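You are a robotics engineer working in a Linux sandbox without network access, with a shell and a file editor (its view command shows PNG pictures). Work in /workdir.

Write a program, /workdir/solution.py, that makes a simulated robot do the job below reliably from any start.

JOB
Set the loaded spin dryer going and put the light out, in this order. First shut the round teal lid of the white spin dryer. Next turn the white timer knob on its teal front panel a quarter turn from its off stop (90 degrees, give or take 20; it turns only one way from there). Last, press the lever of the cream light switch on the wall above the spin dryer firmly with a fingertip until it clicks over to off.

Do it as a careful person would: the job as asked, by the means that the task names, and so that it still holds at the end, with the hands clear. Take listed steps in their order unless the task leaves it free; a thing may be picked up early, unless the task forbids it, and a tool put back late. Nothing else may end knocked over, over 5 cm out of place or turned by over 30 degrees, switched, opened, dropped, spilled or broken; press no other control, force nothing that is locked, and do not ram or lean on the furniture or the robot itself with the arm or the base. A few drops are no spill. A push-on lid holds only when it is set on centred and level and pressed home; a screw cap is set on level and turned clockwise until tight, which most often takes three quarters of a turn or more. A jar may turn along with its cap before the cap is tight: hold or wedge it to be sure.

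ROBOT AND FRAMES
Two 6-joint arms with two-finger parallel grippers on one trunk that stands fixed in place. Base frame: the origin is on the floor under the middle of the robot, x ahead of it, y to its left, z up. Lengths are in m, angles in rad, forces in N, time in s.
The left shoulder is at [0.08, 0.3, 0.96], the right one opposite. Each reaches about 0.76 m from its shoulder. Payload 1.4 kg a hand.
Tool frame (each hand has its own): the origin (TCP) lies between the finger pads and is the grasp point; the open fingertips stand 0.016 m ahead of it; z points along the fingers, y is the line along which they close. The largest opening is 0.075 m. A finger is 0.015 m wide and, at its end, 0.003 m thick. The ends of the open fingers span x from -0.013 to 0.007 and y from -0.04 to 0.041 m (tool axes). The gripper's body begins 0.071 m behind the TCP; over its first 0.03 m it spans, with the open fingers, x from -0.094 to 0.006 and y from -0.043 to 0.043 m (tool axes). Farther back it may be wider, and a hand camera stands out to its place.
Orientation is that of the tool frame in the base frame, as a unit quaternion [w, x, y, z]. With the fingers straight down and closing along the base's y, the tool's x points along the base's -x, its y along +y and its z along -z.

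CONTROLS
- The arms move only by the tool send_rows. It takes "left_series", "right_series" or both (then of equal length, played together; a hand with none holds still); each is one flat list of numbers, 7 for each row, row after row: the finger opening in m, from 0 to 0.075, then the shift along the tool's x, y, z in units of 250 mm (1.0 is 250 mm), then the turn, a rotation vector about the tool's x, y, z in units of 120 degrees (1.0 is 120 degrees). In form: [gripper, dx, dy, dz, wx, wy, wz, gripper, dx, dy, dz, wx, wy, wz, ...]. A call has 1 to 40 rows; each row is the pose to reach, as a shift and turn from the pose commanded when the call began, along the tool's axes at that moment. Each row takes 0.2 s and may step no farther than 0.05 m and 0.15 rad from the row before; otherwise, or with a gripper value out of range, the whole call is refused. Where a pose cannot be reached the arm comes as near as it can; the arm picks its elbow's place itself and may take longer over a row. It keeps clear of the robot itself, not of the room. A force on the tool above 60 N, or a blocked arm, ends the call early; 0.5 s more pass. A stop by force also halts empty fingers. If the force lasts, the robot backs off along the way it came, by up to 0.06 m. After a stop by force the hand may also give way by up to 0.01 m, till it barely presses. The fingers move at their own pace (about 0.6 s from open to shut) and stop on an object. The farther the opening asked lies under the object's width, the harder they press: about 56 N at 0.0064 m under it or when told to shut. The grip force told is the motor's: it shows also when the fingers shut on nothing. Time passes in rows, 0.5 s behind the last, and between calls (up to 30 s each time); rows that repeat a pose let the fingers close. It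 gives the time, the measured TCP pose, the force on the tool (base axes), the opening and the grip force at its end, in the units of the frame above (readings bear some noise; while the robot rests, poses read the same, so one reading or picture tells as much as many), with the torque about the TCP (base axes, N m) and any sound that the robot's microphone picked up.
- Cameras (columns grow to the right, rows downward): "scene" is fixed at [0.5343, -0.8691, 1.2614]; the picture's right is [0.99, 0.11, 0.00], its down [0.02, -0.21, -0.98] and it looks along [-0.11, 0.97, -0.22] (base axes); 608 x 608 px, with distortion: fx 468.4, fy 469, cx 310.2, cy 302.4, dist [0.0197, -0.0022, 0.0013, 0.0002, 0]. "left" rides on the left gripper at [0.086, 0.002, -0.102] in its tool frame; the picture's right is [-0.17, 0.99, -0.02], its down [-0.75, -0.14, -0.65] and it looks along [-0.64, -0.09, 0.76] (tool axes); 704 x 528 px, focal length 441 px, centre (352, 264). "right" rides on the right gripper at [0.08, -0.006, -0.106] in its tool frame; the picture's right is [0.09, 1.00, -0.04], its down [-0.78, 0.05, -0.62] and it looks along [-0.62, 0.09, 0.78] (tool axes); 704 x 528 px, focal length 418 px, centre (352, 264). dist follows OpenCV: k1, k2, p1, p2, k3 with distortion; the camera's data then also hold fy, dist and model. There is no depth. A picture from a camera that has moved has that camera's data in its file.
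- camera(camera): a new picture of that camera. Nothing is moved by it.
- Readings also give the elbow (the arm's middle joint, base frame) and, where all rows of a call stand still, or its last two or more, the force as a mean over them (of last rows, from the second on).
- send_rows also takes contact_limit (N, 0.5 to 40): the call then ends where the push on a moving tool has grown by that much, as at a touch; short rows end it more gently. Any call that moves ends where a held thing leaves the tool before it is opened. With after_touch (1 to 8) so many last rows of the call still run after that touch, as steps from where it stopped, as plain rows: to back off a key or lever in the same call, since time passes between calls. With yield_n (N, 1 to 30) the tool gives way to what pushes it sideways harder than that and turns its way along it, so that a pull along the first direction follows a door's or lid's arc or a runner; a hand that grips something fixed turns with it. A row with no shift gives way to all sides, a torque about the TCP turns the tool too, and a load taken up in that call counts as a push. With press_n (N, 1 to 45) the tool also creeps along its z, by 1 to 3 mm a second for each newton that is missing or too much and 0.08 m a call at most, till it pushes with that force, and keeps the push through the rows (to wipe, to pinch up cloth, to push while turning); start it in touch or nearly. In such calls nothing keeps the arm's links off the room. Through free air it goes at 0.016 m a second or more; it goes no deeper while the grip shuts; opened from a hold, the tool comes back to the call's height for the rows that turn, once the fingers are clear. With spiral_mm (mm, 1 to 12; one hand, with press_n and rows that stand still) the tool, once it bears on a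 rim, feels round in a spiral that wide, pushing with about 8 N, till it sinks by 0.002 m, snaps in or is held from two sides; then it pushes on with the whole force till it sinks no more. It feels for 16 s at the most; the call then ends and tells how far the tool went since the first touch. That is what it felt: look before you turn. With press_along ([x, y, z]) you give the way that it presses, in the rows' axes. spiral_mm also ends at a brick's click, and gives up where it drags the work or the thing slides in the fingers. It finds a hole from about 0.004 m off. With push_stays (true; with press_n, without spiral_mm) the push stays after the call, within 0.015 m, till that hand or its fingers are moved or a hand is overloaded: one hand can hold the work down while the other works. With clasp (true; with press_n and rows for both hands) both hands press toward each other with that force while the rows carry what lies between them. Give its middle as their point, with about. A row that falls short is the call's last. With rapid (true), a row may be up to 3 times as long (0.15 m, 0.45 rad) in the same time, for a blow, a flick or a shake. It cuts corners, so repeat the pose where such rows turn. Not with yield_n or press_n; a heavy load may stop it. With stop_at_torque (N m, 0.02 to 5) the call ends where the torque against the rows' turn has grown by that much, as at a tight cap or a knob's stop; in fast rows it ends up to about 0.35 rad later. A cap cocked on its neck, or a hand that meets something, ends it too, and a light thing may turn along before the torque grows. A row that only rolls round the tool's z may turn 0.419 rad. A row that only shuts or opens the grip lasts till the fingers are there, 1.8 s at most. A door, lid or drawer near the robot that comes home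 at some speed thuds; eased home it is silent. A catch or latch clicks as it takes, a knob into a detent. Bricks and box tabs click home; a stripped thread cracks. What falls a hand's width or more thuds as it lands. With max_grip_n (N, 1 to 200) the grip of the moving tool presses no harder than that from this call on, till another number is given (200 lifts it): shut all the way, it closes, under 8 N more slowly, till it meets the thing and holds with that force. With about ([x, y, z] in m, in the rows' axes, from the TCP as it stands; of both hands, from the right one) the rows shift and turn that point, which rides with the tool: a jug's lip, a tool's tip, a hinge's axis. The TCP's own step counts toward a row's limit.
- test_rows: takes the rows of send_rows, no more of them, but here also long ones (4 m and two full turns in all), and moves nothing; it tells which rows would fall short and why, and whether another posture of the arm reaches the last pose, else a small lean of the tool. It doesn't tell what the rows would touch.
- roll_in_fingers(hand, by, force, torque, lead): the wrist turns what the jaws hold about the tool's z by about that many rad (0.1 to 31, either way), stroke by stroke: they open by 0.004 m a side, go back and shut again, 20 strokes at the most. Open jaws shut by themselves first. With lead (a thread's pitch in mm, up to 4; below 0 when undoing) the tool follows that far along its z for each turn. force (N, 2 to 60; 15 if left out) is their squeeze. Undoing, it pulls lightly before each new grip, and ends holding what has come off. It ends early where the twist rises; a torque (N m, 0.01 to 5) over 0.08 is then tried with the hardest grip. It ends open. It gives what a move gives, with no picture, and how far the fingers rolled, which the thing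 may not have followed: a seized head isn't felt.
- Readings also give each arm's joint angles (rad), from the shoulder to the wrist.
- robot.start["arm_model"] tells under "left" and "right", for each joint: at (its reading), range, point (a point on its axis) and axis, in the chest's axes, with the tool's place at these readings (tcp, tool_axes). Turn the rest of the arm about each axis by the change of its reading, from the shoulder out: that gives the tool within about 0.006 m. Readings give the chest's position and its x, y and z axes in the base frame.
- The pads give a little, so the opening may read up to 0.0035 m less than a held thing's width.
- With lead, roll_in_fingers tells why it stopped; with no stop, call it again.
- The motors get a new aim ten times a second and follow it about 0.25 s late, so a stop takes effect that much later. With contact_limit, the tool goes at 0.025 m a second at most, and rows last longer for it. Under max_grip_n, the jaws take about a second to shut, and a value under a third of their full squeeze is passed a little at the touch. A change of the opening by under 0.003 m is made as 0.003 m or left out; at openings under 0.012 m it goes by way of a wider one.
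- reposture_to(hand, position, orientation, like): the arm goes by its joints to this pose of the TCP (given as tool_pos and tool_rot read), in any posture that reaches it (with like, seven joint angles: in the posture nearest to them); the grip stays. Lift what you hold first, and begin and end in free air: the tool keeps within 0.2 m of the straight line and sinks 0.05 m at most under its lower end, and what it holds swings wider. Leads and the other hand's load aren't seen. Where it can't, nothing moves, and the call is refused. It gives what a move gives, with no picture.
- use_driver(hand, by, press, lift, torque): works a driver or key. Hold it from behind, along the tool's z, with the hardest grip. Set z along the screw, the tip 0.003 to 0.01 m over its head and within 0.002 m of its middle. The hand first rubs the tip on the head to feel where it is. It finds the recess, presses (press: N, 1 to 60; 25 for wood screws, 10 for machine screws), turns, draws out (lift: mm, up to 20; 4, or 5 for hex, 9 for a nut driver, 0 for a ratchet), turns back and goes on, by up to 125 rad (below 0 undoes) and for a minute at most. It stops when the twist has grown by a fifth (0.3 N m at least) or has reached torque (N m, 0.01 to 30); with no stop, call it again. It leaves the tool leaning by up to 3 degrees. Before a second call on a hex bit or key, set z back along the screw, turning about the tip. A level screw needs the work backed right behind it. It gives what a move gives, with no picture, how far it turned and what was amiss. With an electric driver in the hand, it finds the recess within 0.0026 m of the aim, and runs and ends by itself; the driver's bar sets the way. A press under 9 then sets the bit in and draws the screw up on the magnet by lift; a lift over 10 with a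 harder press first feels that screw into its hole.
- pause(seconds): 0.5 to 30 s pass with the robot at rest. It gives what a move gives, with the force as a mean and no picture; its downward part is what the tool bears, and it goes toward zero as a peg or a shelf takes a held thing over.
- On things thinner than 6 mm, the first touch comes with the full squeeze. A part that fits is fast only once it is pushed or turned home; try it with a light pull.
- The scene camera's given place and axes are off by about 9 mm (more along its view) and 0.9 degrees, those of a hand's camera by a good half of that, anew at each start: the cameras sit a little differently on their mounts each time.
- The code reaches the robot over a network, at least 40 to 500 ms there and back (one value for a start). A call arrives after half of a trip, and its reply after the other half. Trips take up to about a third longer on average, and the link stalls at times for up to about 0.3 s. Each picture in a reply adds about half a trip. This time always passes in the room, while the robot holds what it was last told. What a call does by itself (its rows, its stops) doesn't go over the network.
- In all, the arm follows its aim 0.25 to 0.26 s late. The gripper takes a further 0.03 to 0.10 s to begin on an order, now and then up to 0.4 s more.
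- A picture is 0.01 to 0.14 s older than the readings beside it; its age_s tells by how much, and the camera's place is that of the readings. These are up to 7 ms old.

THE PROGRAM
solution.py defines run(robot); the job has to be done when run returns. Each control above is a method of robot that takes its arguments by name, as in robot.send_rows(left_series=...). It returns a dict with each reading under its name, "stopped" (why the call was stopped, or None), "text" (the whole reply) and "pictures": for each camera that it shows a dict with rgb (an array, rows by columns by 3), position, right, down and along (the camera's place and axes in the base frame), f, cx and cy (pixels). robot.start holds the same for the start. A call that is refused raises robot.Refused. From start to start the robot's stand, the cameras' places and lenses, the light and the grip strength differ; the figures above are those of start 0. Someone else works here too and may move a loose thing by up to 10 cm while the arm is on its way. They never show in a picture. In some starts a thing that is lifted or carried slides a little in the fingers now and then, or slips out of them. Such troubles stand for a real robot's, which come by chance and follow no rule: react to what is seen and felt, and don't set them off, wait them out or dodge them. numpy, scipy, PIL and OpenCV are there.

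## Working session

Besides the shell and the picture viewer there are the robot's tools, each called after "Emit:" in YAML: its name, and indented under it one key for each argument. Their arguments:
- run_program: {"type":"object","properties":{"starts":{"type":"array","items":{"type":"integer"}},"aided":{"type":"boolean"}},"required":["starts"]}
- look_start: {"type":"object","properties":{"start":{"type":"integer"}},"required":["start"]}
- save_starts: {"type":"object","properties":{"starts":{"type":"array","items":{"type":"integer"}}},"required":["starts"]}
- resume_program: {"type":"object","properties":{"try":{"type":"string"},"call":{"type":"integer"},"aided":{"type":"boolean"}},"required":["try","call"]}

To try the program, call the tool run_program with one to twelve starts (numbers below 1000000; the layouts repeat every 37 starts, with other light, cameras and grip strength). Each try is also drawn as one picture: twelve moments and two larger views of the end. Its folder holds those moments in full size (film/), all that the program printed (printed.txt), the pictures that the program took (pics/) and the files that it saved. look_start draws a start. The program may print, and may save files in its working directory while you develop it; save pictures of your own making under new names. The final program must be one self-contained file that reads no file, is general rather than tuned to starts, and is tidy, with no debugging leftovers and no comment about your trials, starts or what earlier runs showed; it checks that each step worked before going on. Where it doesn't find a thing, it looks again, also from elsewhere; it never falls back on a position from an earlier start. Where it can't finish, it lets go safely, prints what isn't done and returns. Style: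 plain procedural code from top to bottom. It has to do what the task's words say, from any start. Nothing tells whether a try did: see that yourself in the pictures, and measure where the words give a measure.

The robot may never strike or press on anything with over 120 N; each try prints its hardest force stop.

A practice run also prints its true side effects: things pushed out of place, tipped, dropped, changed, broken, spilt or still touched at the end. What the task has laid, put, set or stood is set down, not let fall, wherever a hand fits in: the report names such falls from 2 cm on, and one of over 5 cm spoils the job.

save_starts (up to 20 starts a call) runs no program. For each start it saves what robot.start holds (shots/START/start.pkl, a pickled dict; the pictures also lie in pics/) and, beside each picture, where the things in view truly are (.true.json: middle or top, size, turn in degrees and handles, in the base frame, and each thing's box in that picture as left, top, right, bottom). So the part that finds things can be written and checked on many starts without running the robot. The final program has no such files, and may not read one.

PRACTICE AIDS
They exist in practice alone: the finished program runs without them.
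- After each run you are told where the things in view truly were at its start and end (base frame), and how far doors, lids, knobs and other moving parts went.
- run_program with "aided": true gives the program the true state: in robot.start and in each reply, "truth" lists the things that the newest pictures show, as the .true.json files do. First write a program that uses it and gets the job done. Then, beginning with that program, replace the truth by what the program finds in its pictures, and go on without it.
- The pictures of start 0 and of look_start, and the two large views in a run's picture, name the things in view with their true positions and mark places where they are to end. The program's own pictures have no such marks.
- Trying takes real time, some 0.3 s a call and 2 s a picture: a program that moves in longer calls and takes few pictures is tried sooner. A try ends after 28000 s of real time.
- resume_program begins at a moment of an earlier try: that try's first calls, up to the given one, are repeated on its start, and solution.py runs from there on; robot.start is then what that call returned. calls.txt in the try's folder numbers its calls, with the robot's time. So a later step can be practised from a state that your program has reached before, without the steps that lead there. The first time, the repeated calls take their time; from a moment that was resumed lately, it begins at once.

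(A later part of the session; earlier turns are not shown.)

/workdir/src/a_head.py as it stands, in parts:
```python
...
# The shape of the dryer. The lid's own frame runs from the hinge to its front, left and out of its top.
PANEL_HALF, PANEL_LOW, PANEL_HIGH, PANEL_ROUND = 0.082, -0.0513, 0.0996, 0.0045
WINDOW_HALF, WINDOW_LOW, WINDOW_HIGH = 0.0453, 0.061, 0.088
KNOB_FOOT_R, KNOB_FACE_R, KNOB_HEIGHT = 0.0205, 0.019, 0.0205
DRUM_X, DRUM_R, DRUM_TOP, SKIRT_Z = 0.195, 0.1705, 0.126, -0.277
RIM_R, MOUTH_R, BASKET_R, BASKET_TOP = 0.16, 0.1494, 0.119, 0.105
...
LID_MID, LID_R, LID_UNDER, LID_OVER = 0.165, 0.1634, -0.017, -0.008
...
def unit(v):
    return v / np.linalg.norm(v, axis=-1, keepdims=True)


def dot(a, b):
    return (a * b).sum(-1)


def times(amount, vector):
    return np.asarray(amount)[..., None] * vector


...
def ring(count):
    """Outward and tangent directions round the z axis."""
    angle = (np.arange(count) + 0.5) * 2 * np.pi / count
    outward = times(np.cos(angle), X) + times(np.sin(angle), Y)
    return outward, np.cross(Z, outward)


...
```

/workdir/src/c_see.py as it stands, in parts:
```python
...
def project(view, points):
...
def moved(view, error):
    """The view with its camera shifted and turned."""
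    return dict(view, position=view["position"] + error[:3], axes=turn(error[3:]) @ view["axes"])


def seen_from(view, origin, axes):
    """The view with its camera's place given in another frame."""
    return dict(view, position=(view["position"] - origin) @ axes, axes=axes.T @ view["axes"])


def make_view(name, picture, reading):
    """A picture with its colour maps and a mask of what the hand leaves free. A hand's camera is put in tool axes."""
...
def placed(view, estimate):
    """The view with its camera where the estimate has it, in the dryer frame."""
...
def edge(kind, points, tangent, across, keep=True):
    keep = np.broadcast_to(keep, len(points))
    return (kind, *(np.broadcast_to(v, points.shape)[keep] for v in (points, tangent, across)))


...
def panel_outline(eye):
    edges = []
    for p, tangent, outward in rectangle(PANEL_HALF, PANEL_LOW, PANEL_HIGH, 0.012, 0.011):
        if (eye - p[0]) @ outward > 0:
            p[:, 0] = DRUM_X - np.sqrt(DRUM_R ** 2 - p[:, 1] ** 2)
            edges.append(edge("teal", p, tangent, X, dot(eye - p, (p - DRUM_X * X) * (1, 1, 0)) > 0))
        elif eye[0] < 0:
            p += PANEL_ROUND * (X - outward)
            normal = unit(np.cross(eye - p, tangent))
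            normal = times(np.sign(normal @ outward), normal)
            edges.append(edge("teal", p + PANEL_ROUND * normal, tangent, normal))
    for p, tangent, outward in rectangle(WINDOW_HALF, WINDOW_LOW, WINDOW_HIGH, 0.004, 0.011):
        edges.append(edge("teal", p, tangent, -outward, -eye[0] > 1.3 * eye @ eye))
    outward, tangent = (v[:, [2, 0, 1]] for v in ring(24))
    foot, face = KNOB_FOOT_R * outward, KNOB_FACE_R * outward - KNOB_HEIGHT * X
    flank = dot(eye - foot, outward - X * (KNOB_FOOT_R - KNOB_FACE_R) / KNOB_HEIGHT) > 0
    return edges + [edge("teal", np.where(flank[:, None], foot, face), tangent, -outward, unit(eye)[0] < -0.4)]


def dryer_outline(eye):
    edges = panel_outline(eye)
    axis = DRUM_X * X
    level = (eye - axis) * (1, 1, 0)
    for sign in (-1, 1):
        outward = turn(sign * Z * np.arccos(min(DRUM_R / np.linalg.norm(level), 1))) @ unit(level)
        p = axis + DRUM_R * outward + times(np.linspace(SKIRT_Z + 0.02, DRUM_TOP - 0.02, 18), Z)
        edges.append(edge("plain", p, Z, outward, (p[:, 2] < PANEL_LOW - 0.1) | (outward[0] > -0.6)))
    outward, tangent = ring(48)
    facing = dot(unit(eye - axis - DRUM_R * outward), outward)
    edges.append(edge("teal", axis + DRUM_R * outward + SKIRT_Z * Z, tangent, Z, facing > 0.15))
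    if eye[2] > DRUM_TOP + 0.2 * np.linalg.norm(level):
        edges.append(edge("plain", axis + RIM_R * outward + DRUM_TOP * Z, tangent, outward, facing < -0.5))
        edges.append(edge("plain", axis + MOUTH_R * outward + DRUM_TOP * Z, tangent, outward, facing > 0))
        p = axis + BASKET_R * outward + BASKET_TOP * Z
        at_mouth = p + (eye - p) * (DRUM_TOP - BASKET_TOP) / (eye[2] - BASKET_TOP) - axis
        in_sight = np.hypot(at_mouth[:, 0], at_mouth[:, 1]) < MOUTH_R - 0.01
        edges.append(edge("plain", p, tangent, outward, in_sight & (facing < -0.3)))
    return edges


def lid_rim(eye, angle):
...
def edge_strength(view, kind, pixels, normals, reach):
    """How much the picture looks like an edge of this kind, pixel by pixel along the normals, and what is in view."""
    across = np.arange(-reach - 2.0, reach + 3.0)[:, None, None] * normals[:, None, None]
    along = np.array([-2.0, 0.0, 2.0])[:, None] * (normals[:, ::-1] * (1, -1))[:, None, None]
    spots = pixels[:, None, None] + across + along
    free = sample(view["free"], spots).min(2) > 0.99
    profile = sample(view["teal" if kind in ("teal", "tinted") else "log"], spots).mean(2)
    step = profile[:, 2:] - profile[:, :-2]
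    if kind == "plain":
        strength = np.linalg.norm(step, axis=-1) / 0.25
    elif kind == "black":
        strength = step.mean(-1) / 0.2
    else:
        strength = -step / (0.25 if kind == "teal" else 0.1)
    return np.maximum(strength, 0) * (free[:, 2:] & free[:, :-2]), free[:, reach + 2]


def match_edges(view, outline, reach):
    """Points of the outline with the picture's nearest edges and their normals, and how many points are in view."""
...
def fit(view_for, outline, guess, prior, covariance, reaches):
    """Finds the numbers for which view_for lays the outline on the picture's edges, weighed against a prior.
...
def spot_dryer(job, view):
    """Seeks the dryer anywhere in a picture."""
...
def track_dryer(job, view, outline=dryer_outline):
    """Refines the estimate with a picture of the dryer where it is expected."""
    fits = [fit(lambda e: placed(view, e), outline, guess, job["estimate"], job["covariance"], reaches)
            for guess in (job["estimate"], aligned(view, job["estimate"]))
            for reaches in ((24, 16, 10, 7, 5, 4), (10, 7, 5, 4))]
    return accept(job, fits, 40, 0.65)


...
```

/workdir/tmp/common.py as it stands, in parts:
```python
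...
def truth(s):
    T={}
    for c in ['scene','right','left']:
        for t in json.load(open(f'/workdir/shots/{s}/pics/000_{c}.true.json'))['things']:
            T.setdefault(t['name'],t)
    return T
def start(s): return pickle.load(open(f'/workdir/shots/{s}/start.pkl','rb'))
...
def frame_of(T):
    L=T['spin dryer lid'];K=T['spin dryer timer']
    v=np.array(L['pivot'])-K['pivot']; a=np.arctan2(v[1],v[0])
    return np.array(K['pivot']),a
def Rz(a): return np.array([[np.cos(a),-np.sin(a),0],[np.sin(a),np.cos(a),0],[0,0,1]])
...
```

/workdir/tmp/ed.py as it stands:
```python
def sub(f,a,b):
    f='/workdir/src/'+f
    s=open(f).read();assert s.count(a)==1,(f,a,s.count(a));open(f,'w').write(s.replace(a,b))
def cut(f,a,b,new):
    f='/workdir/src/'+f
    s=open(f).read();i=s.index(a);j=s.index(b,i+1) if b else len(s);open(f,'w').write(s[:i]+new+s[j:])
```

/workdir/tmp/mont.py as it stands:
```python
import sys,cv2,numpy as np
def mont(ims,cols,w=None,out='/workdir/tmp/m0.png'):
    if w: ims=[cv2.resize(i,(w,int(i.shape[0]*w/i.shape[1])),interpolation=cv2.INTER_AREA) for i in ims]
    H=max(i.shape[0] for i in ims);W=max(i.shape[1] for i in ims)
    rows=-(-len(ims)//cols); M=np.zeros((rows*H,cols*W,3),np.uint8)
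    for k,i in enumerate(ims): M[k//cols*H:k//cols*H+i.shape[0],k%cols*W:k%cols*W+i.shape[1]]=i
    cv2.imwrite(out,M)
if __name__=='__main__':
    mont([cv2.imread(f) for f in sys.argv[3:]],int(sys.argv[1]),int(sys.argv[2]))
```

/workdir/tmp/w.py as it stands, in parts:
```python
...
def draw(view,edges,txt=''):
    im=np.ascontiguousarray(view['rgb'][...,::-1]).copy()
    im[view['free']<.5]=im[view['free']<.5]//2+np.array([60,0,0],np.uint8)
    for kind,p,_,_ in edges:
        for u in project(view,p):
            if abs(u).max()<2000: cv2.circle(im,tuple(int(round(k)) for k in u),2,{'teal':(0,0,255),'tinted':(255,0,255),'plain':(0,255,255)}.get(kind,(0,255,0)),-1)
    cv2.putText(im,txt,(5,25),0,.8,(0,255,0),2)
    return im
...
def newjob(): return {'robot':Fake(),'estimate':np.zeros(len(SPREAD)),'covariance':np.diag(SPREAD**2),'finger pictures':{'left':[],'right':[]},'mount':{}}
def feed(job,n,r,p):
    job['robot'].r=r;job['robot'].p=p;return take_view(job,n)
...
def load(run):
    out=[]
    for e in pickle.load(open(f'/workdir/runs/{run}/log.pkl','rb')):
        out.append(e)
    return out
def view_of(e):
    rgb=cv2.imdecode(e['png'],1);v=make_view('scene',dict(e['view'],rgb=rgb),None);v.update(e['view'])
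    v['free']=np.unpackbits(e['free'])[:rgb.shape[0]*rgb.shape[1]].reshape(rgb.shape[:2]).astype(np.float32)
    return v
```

View /workdir/tmp/m0.png

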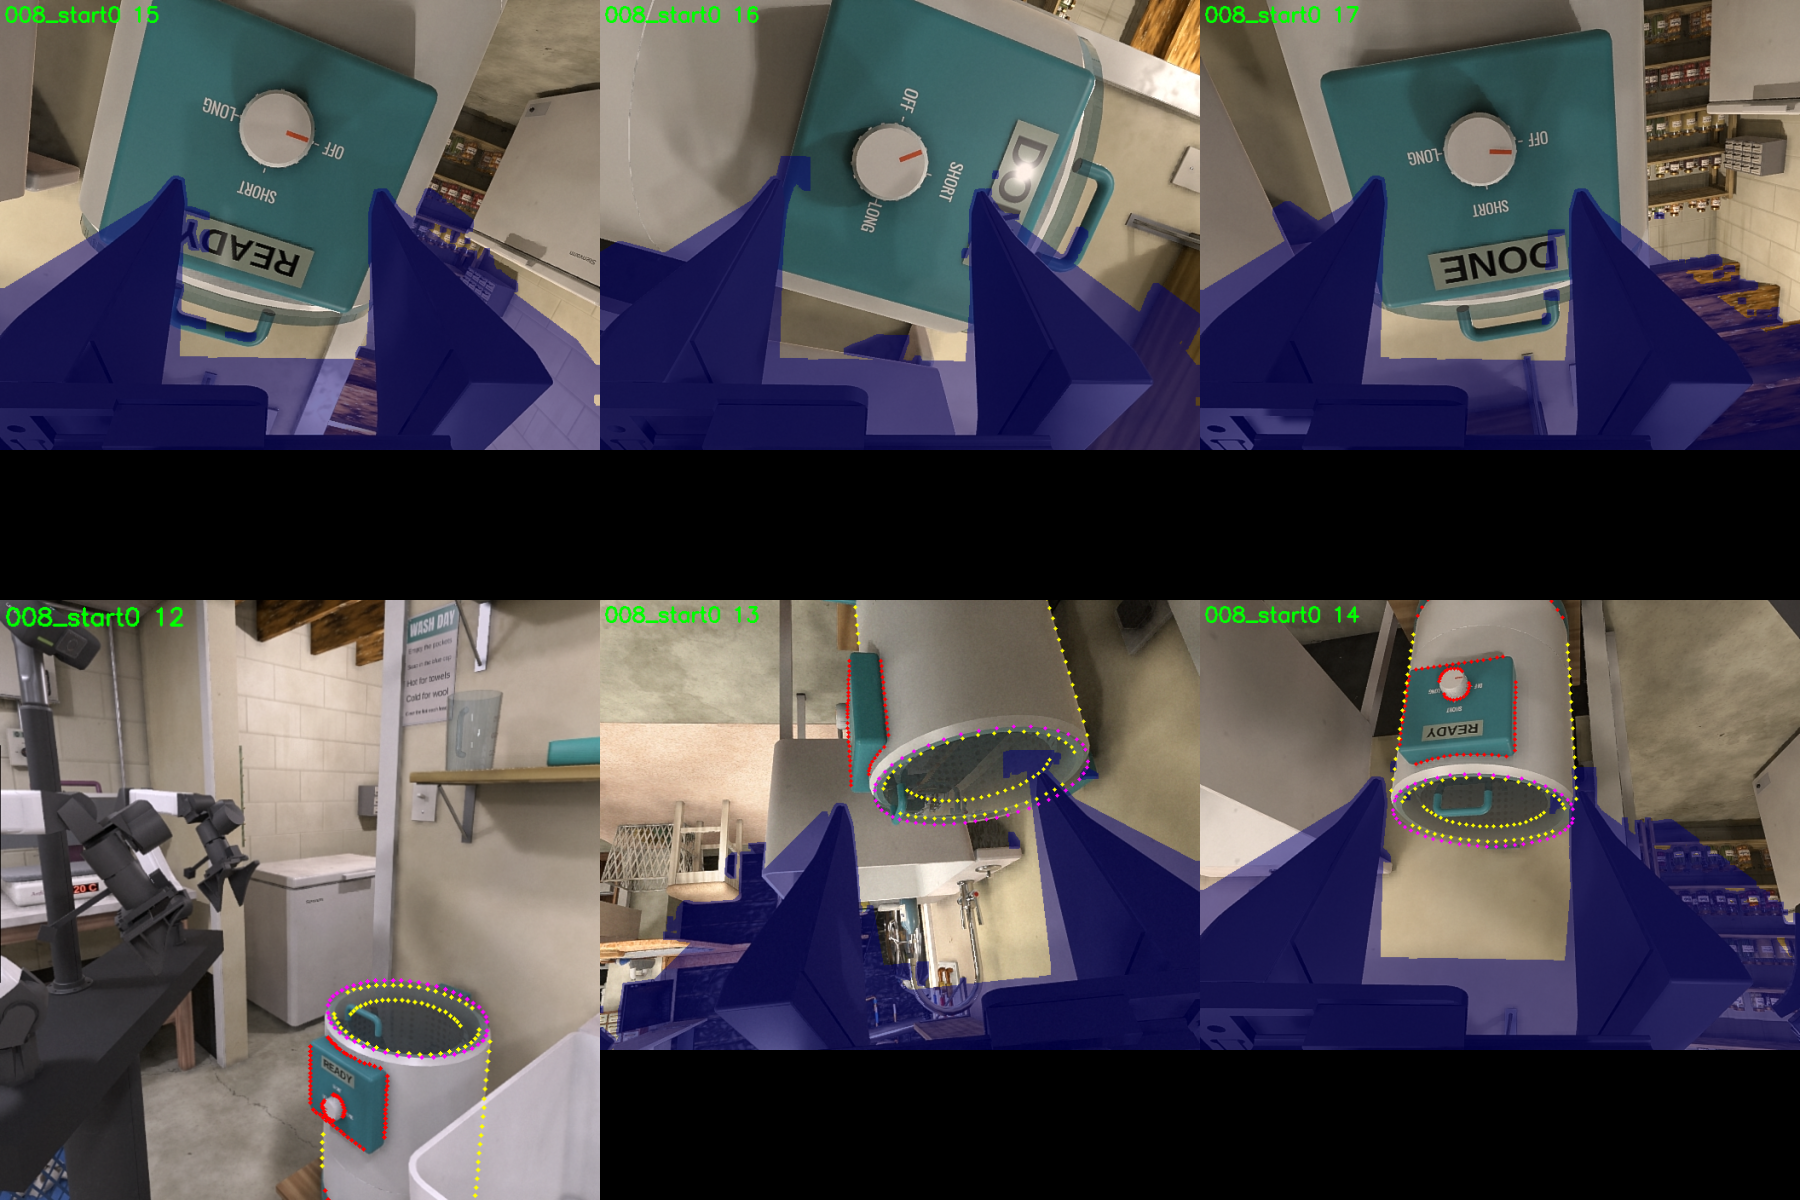

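```bash
cd /workdir/tmp; cat > cal2.py <<'EOF'
exec(open('w.py').read())
items=[]
for run in ['008_start0','008_start4','008_start15']:
    for k,e in enumerate(load(run)):
        if e['view']['name']=='scene' or 'after' not in e: continue
        v=placed(view_of(e),e['after']);
        if np.linalg.norm(v['position'])<.6 and v['position'][0]<-.03 and (k<24 or run[-1]=='4'):
            v['log']=v['log'].astype(np.float32);items.append([v,np.zeros(6),run+' %d'%k])
print(len(items))
names='PANEL_HALF PANEL_LOW PANEL_HIGH PANEL_ROUND WINDOW_HALF WINDOW_LOW WINDOW_HIGH KNOB_FOOT_R KNOB_FACE_R KNOB_HEIGHT'.split()
G=globals();sp=np.array([.004]*3+[.01]*3);bias=0
for it in range(6):
    H=np.diag([.004**-2]*len(names)+[1]);g=np.zeros(len(names)+1);tot=[]
    for item in items:
        v=item[0]
        n,sh,x,_=fit(lambda e:moved(v,e),panel_outline,item[1],np.zeros(6),np.diag(sp**2),(16,10,7,6) if it==0 else (7,6));item[1]=x;tot.append(sh)
        c=moved(v,x);eye=c['position'];parts=panel_outline(eye)
        P,S,N,_=match_edges(c,panel_outline,7)
        allp=np.concatenate([p[1] for p in parts]);idx=np.linalg.norm(P[:,None]-allp,axis=-1).argmin(1)
        res=lambda x,parts:dot(project(moved(v,x),np.concatenate([p[1] for p in parts])[idx])-S,N)+bias
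        r=res(x,parts);Jc=np.stack([(res(x+e*1e-6,parts)-r)/1e-6 for e in np.eye(6)],-1);Jd=[]
        for n in names:
            G[n]+=1e-9;Jd.append((res(x,panel_outline(eye))-r)/1e-9);G[n]-=1e-9
        Jd=np.stack(Jd+[np.ones(len(r))],-1);w=1/(1+(r/3)**2)**2/2
        A=Jc.T@(w[:,None]*Jc)+np.diag(sp**-2);B=Jc.T@(w[:,None]*Jd);gc=Jc.T@(w*r)+x/sp**2
        H+=Jd.T@(w[:,None]*Jd)-B.T@np.linalg.solve(A,B);g+=Jd.T@(w*r)-B.T@np.linalg.solve(A,gc)
    d=-np.linalg.solve(H,g);bias+=d[-1]
    for n,v in zip(names,d): G[n]+=v
    print(it,np.median(tot).round(3),np.min(tot),abs(d).max().round(5),bias)
print(', '.join(f'{n}={G[n]:.4f}' for n in names))
ims=[]
for k in np.argsort(tot)[[0,4,9,14]]:
    c=moved(*items[k][:2]);ims.append(draw(c,panel_outline(c['position']),items[k][2]+' %.2f'%tot[k]))
mont(ims,2,900)
EOF
python3 cal2.py
```

```text
55
0 0.8 0.5222222222222223 0.43379 -0.4337911618522505
1 0.916 0.6 0.1185 -0.5522906495791711
2 0.938 0.6404494382022472 0.01343 -0.5657175706923254
3 0.901 0.6404494382022472 0.01569 -0.5814103516399767
4 0.901 0.6404494382022472 0.00534 -0.5867519797854146
5 0.901 0.6404494382022472 0.00358 -0.5903323205253118
PANEL_HALF=0.0839, PANEL_LOW=-0.0541, PANEL_HIGH=0.0993, PANEL_ROUND=0.0096, WINDOW_HALF=0.0446, WINDOW_LOW=0.0614, WINDOW_HIGH=0.0874, KNOB_FOOT_R=0.0201, KNOB_FACE_R=0.0198, KNOB_HEIGHT=0.0166
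```

View /workdir/tmp/m0.png

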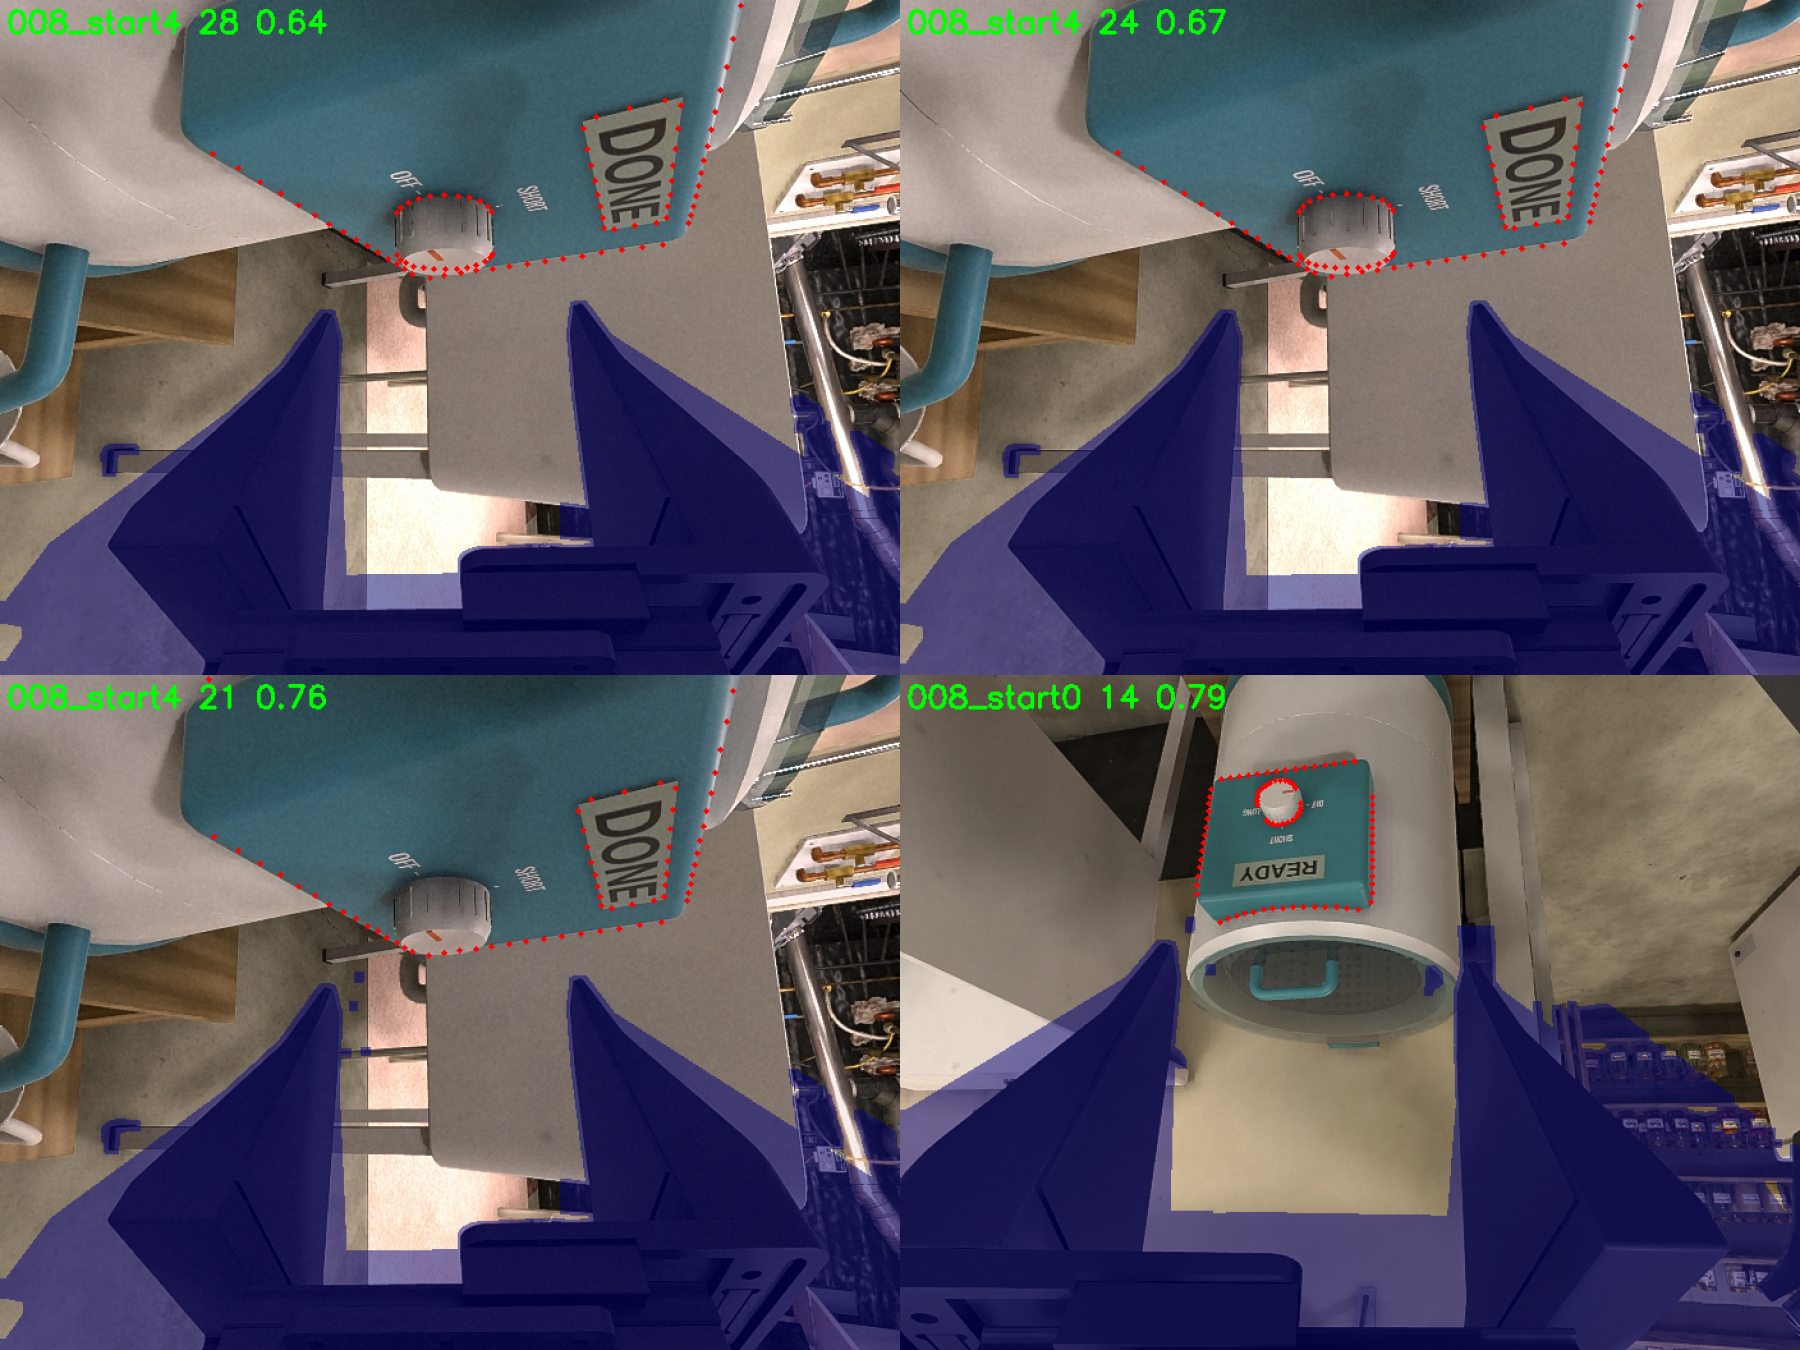

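```bash
cd /workdir/tmp; python3 - <<'EOF'
from ed import *
cut('a_head.py','PANEL_HALF, PANEL_LOW','DRUM_X, DRUM_R','''PANEL_HALF, PANEL_LOW, PANEL_HIGH, PANEL_ROUND = 0.0839, -0.0541, 0.0993, 0.0096
WINDOW_HALF, WINDOW_LOW, WINDOW_HIGH, WINDOW_THICK = 0.0446, 0.0614, 0.0874, 0.001
KNOB_R, KNOB_FLANK, KNOB_HEIGHT, MARK_R = 0.02, 0.018, 0.0205, 0.0115
''')
cut('c_see.py','        edges.append(edge("teal", p, tangent, -outward, -eye[0]','def dryer_outline','''        edges.append(edge("teal", p - WINDOW_THICK * X, tangent, -outward, -eye[0] > 1.3 * eye @ eye))
    outward, tangent = (v[:, [2, 0, 1]] for v in ring(24))
    near_side = outward @ eye > KNOB_R
    edges.append(edge("teal", KNOB_R * outward - times(~near_side, KNOB_FLANK * X), tangent, -outward,
                      unit(eye)[0] < np.where(near_side, -0.15, -0.5)))
    return edges


''')
sub('c_see.py','''    spots = pixels[:, None, None] + across + along
''','''    bleed = 0.6 * normals if kind == "teal" else 0
    spots = (pixels - bleed)[:, None, None] + across + along
''')
EOF
cat > cal3.py <<'EOF'
exec(open('w.py').read())
items=[]
def slim(v):
    v['log']=v['log'].astype(np.float16);v['teal']=v['teal'].astype(np.float16);v['free']=v['free'].astype(np.uint8);return v
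def fat(v): return dict(v,**{k:v[k].astype(np.float32) for k in ('log','teal','free')})
for run in ['008_start0','008_start4','008_start15']:
    for k,e in enumerate(load(run)):
        if 'after' not in e or k>21 or k==0: continue
        t=e['reading']['truth'];lid=np.radians([x['now'] for x in (t['things'] if isinstance(t,dict) else t) if 'lid' in x['name']][0])
        items.append([slim(placed(view_of(e),e['after'])),np.zeros(6),run+' %d'%k,lid,.01])
for s in [24,18,36,32]:
    o,D,lid,log=pickle.load(open(f'../runs/007_start{s}/log.pkl','rb'));job=newjob()
    for i,(n,r,p) in enumerate(log[3:]):
        v=feed(job,n,r,p);ok=spot_dryer(job,v) if i==0 else track_dryer(job,v)
        if ok: items.append([slim(placed(v,job['estimate'])),np.zeros(6),'7_%d %d'%(s,i),lid,.01])
for s in [1,2,6,7,8,10,11,12,16,17,19,21,22,26,30,33,34,35,39]:
    d=start(s);T=truth(s);o,a=frame_of(T);items.append([slim(seen_from(make_view('scene',d['pictures']['scene'],d),o,Rz(a))),np.zeros(6),'s%d'%s,np.radians(T['spin dryer lid']['now']),.005])
print(len(items))
names='PANEL_HALF PANEL_LOW PANEL_HIGH PANEL_ROUND WINDOW_HALF WINDOW_LOW WINDOW_HIGH WINDOW_THICK KNOB_R KNOB_FLANK RIM_R MOUTH_R BASKET_R BASKET_TOP DRUM_TOP DRUM_R SKIRT_Z LID_UNDER LID_OVER LID_R LID_MID'.split()
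G=globals()
for it in range(8):
    H=np.diag([.004**-2]*len(names));g=np.zeros(len(names));tot=[]
    for item in items:
        v=fat(item[0]);lid=item[3];sp=np.array([item[4]]*3+[.015]*3)
        near=np.linalg.norm(v['position'])<.25 and v['position'][0]<0 and lid<.01
        outline=panel_outline if near else (lambda eye:dryer_outline(eye)+[lid_rim(eye,lid)]) if lid>.01 else (lambda eye:dryer_outline(eye)[:12]+[lid_rim(eye,lid)])
        n,sh,x,_=fit(lambda e:moved(v,e),outline,item[1],np.zeros(6),np.diag(sp**2),(16,10,7,6) if it==0 else (7,6));item[1]=x;tot.append(sh)
        if sh<.5: continue
        c=moved(v,x);eye=c['position'];parts=outline(eye)
        P,S,N,_=match_edges(c,outline,6)
        allp=np.concatenate([p[1] for p in parts]);idx=np.linalg.norm(P[:,None]-allp,axis=-1).argmin(1)
        res=lambda x,parts:dot(project(moved(v,x),np.concatenate([p[1] for p in parts])[idx])-S,N)
        r=res(x,parts);Jc=np.stack([(res(x+e*1e-6,parts)-r)/1e-6 for e in np.eye(6)],-1);Jd=[]
        for n in names:
            G[n]+=1e-9;Jd.append((res(x,outline(eye))-r)/1e-9);G[n]-=1e-9
        Jd=np.stack(Jd,-1);w=1/(1+(r/3)**2)**2/2
        A=Jc.T@(w[:,None]*Jc)+np.diag(sp**-2);B=Jc.T@(w[:,None]*Jd);gc=Jc.T@(w*r)+x/sp**2
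        H+=Jd.T@(w[:,None]*Jd)-B.T@np.linalg.solve(A,B);g+=Jd.T@(w*r)-B.T@np.linalg.solve(A,gc)
    d=-np.linalg.solve(H,g)
    for n,v in zip(names,d): G[n]+=v
    print(it,np.median(tot).round(3),np.sort(tot)[:6],abs(d).max().round(5))
print(', '.join(f'{n}={G[n]:.4f}' for n in names))
ims=[]
for k in np.argsort(tot)[[0,3,6,9,12,15]]:
    c=moved(*items[k][:2]);ims.append(draw(c,dryer_outline(c['position'])+[lid_rim(c['position'],items[k][3])],items[k][2]+' %.2f'%tot[k]))
mont(ims,3,600)
EOF
python3 cal3.py
```

```text
129
0 0.882 [0.     0.     0.6075 0.6075 0.6538 0.6636] 0.00355
1 0.882 [0.     0.     0.6022 0.6022 0.6364 0.6769] 0.00077
2 0.888 [0.     0.     0.6022 0.6075 0.6273 0.6846] 0.00033
3 0.89 [0.     0.     0.6022 0.6075 0.6364 0.6846] 0.00017
4 0.888 [0.     0.     0.6022 0.6075 0.6364 0.6846] 7e-05
5 0.886 [0.     0.     0.6022 0.6075 0.6455 0.6846] 2e-05
6 0.886 [0.     0.     0.6022 0.6075 0.6636 0.6846] 2e-05
7 0.886 [0.     0.     0.6022 0.6075 0.6636 0.6846] 1e-05
PANEL_HALF=0.0827, PANEL_LOW=-0.0525, PANEL_HIGH=0.0995, PANEL_ROUND=0.0047, WINDOW_HALF=0.0448, WINDOW_LOW=0.0618, WINDOW_HIGH=0.0879, WINDOW_THICK=0.0014, KNOB_R=0.0196, KNOB_FLANK=0.0188, RIM_R=0.1603, MOUTH_R=0.1493, BASKET_R=0.1189, BASKET_TOP=0.1049, DRUM_TOP=0.1251, DRUM_R=0.1702, SKIRT_Z=-0.2742, LID_UNDER=-0.0179, LID_OVER=-0.0092, LID_R=0.1633, LID_MID=0.1649
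```

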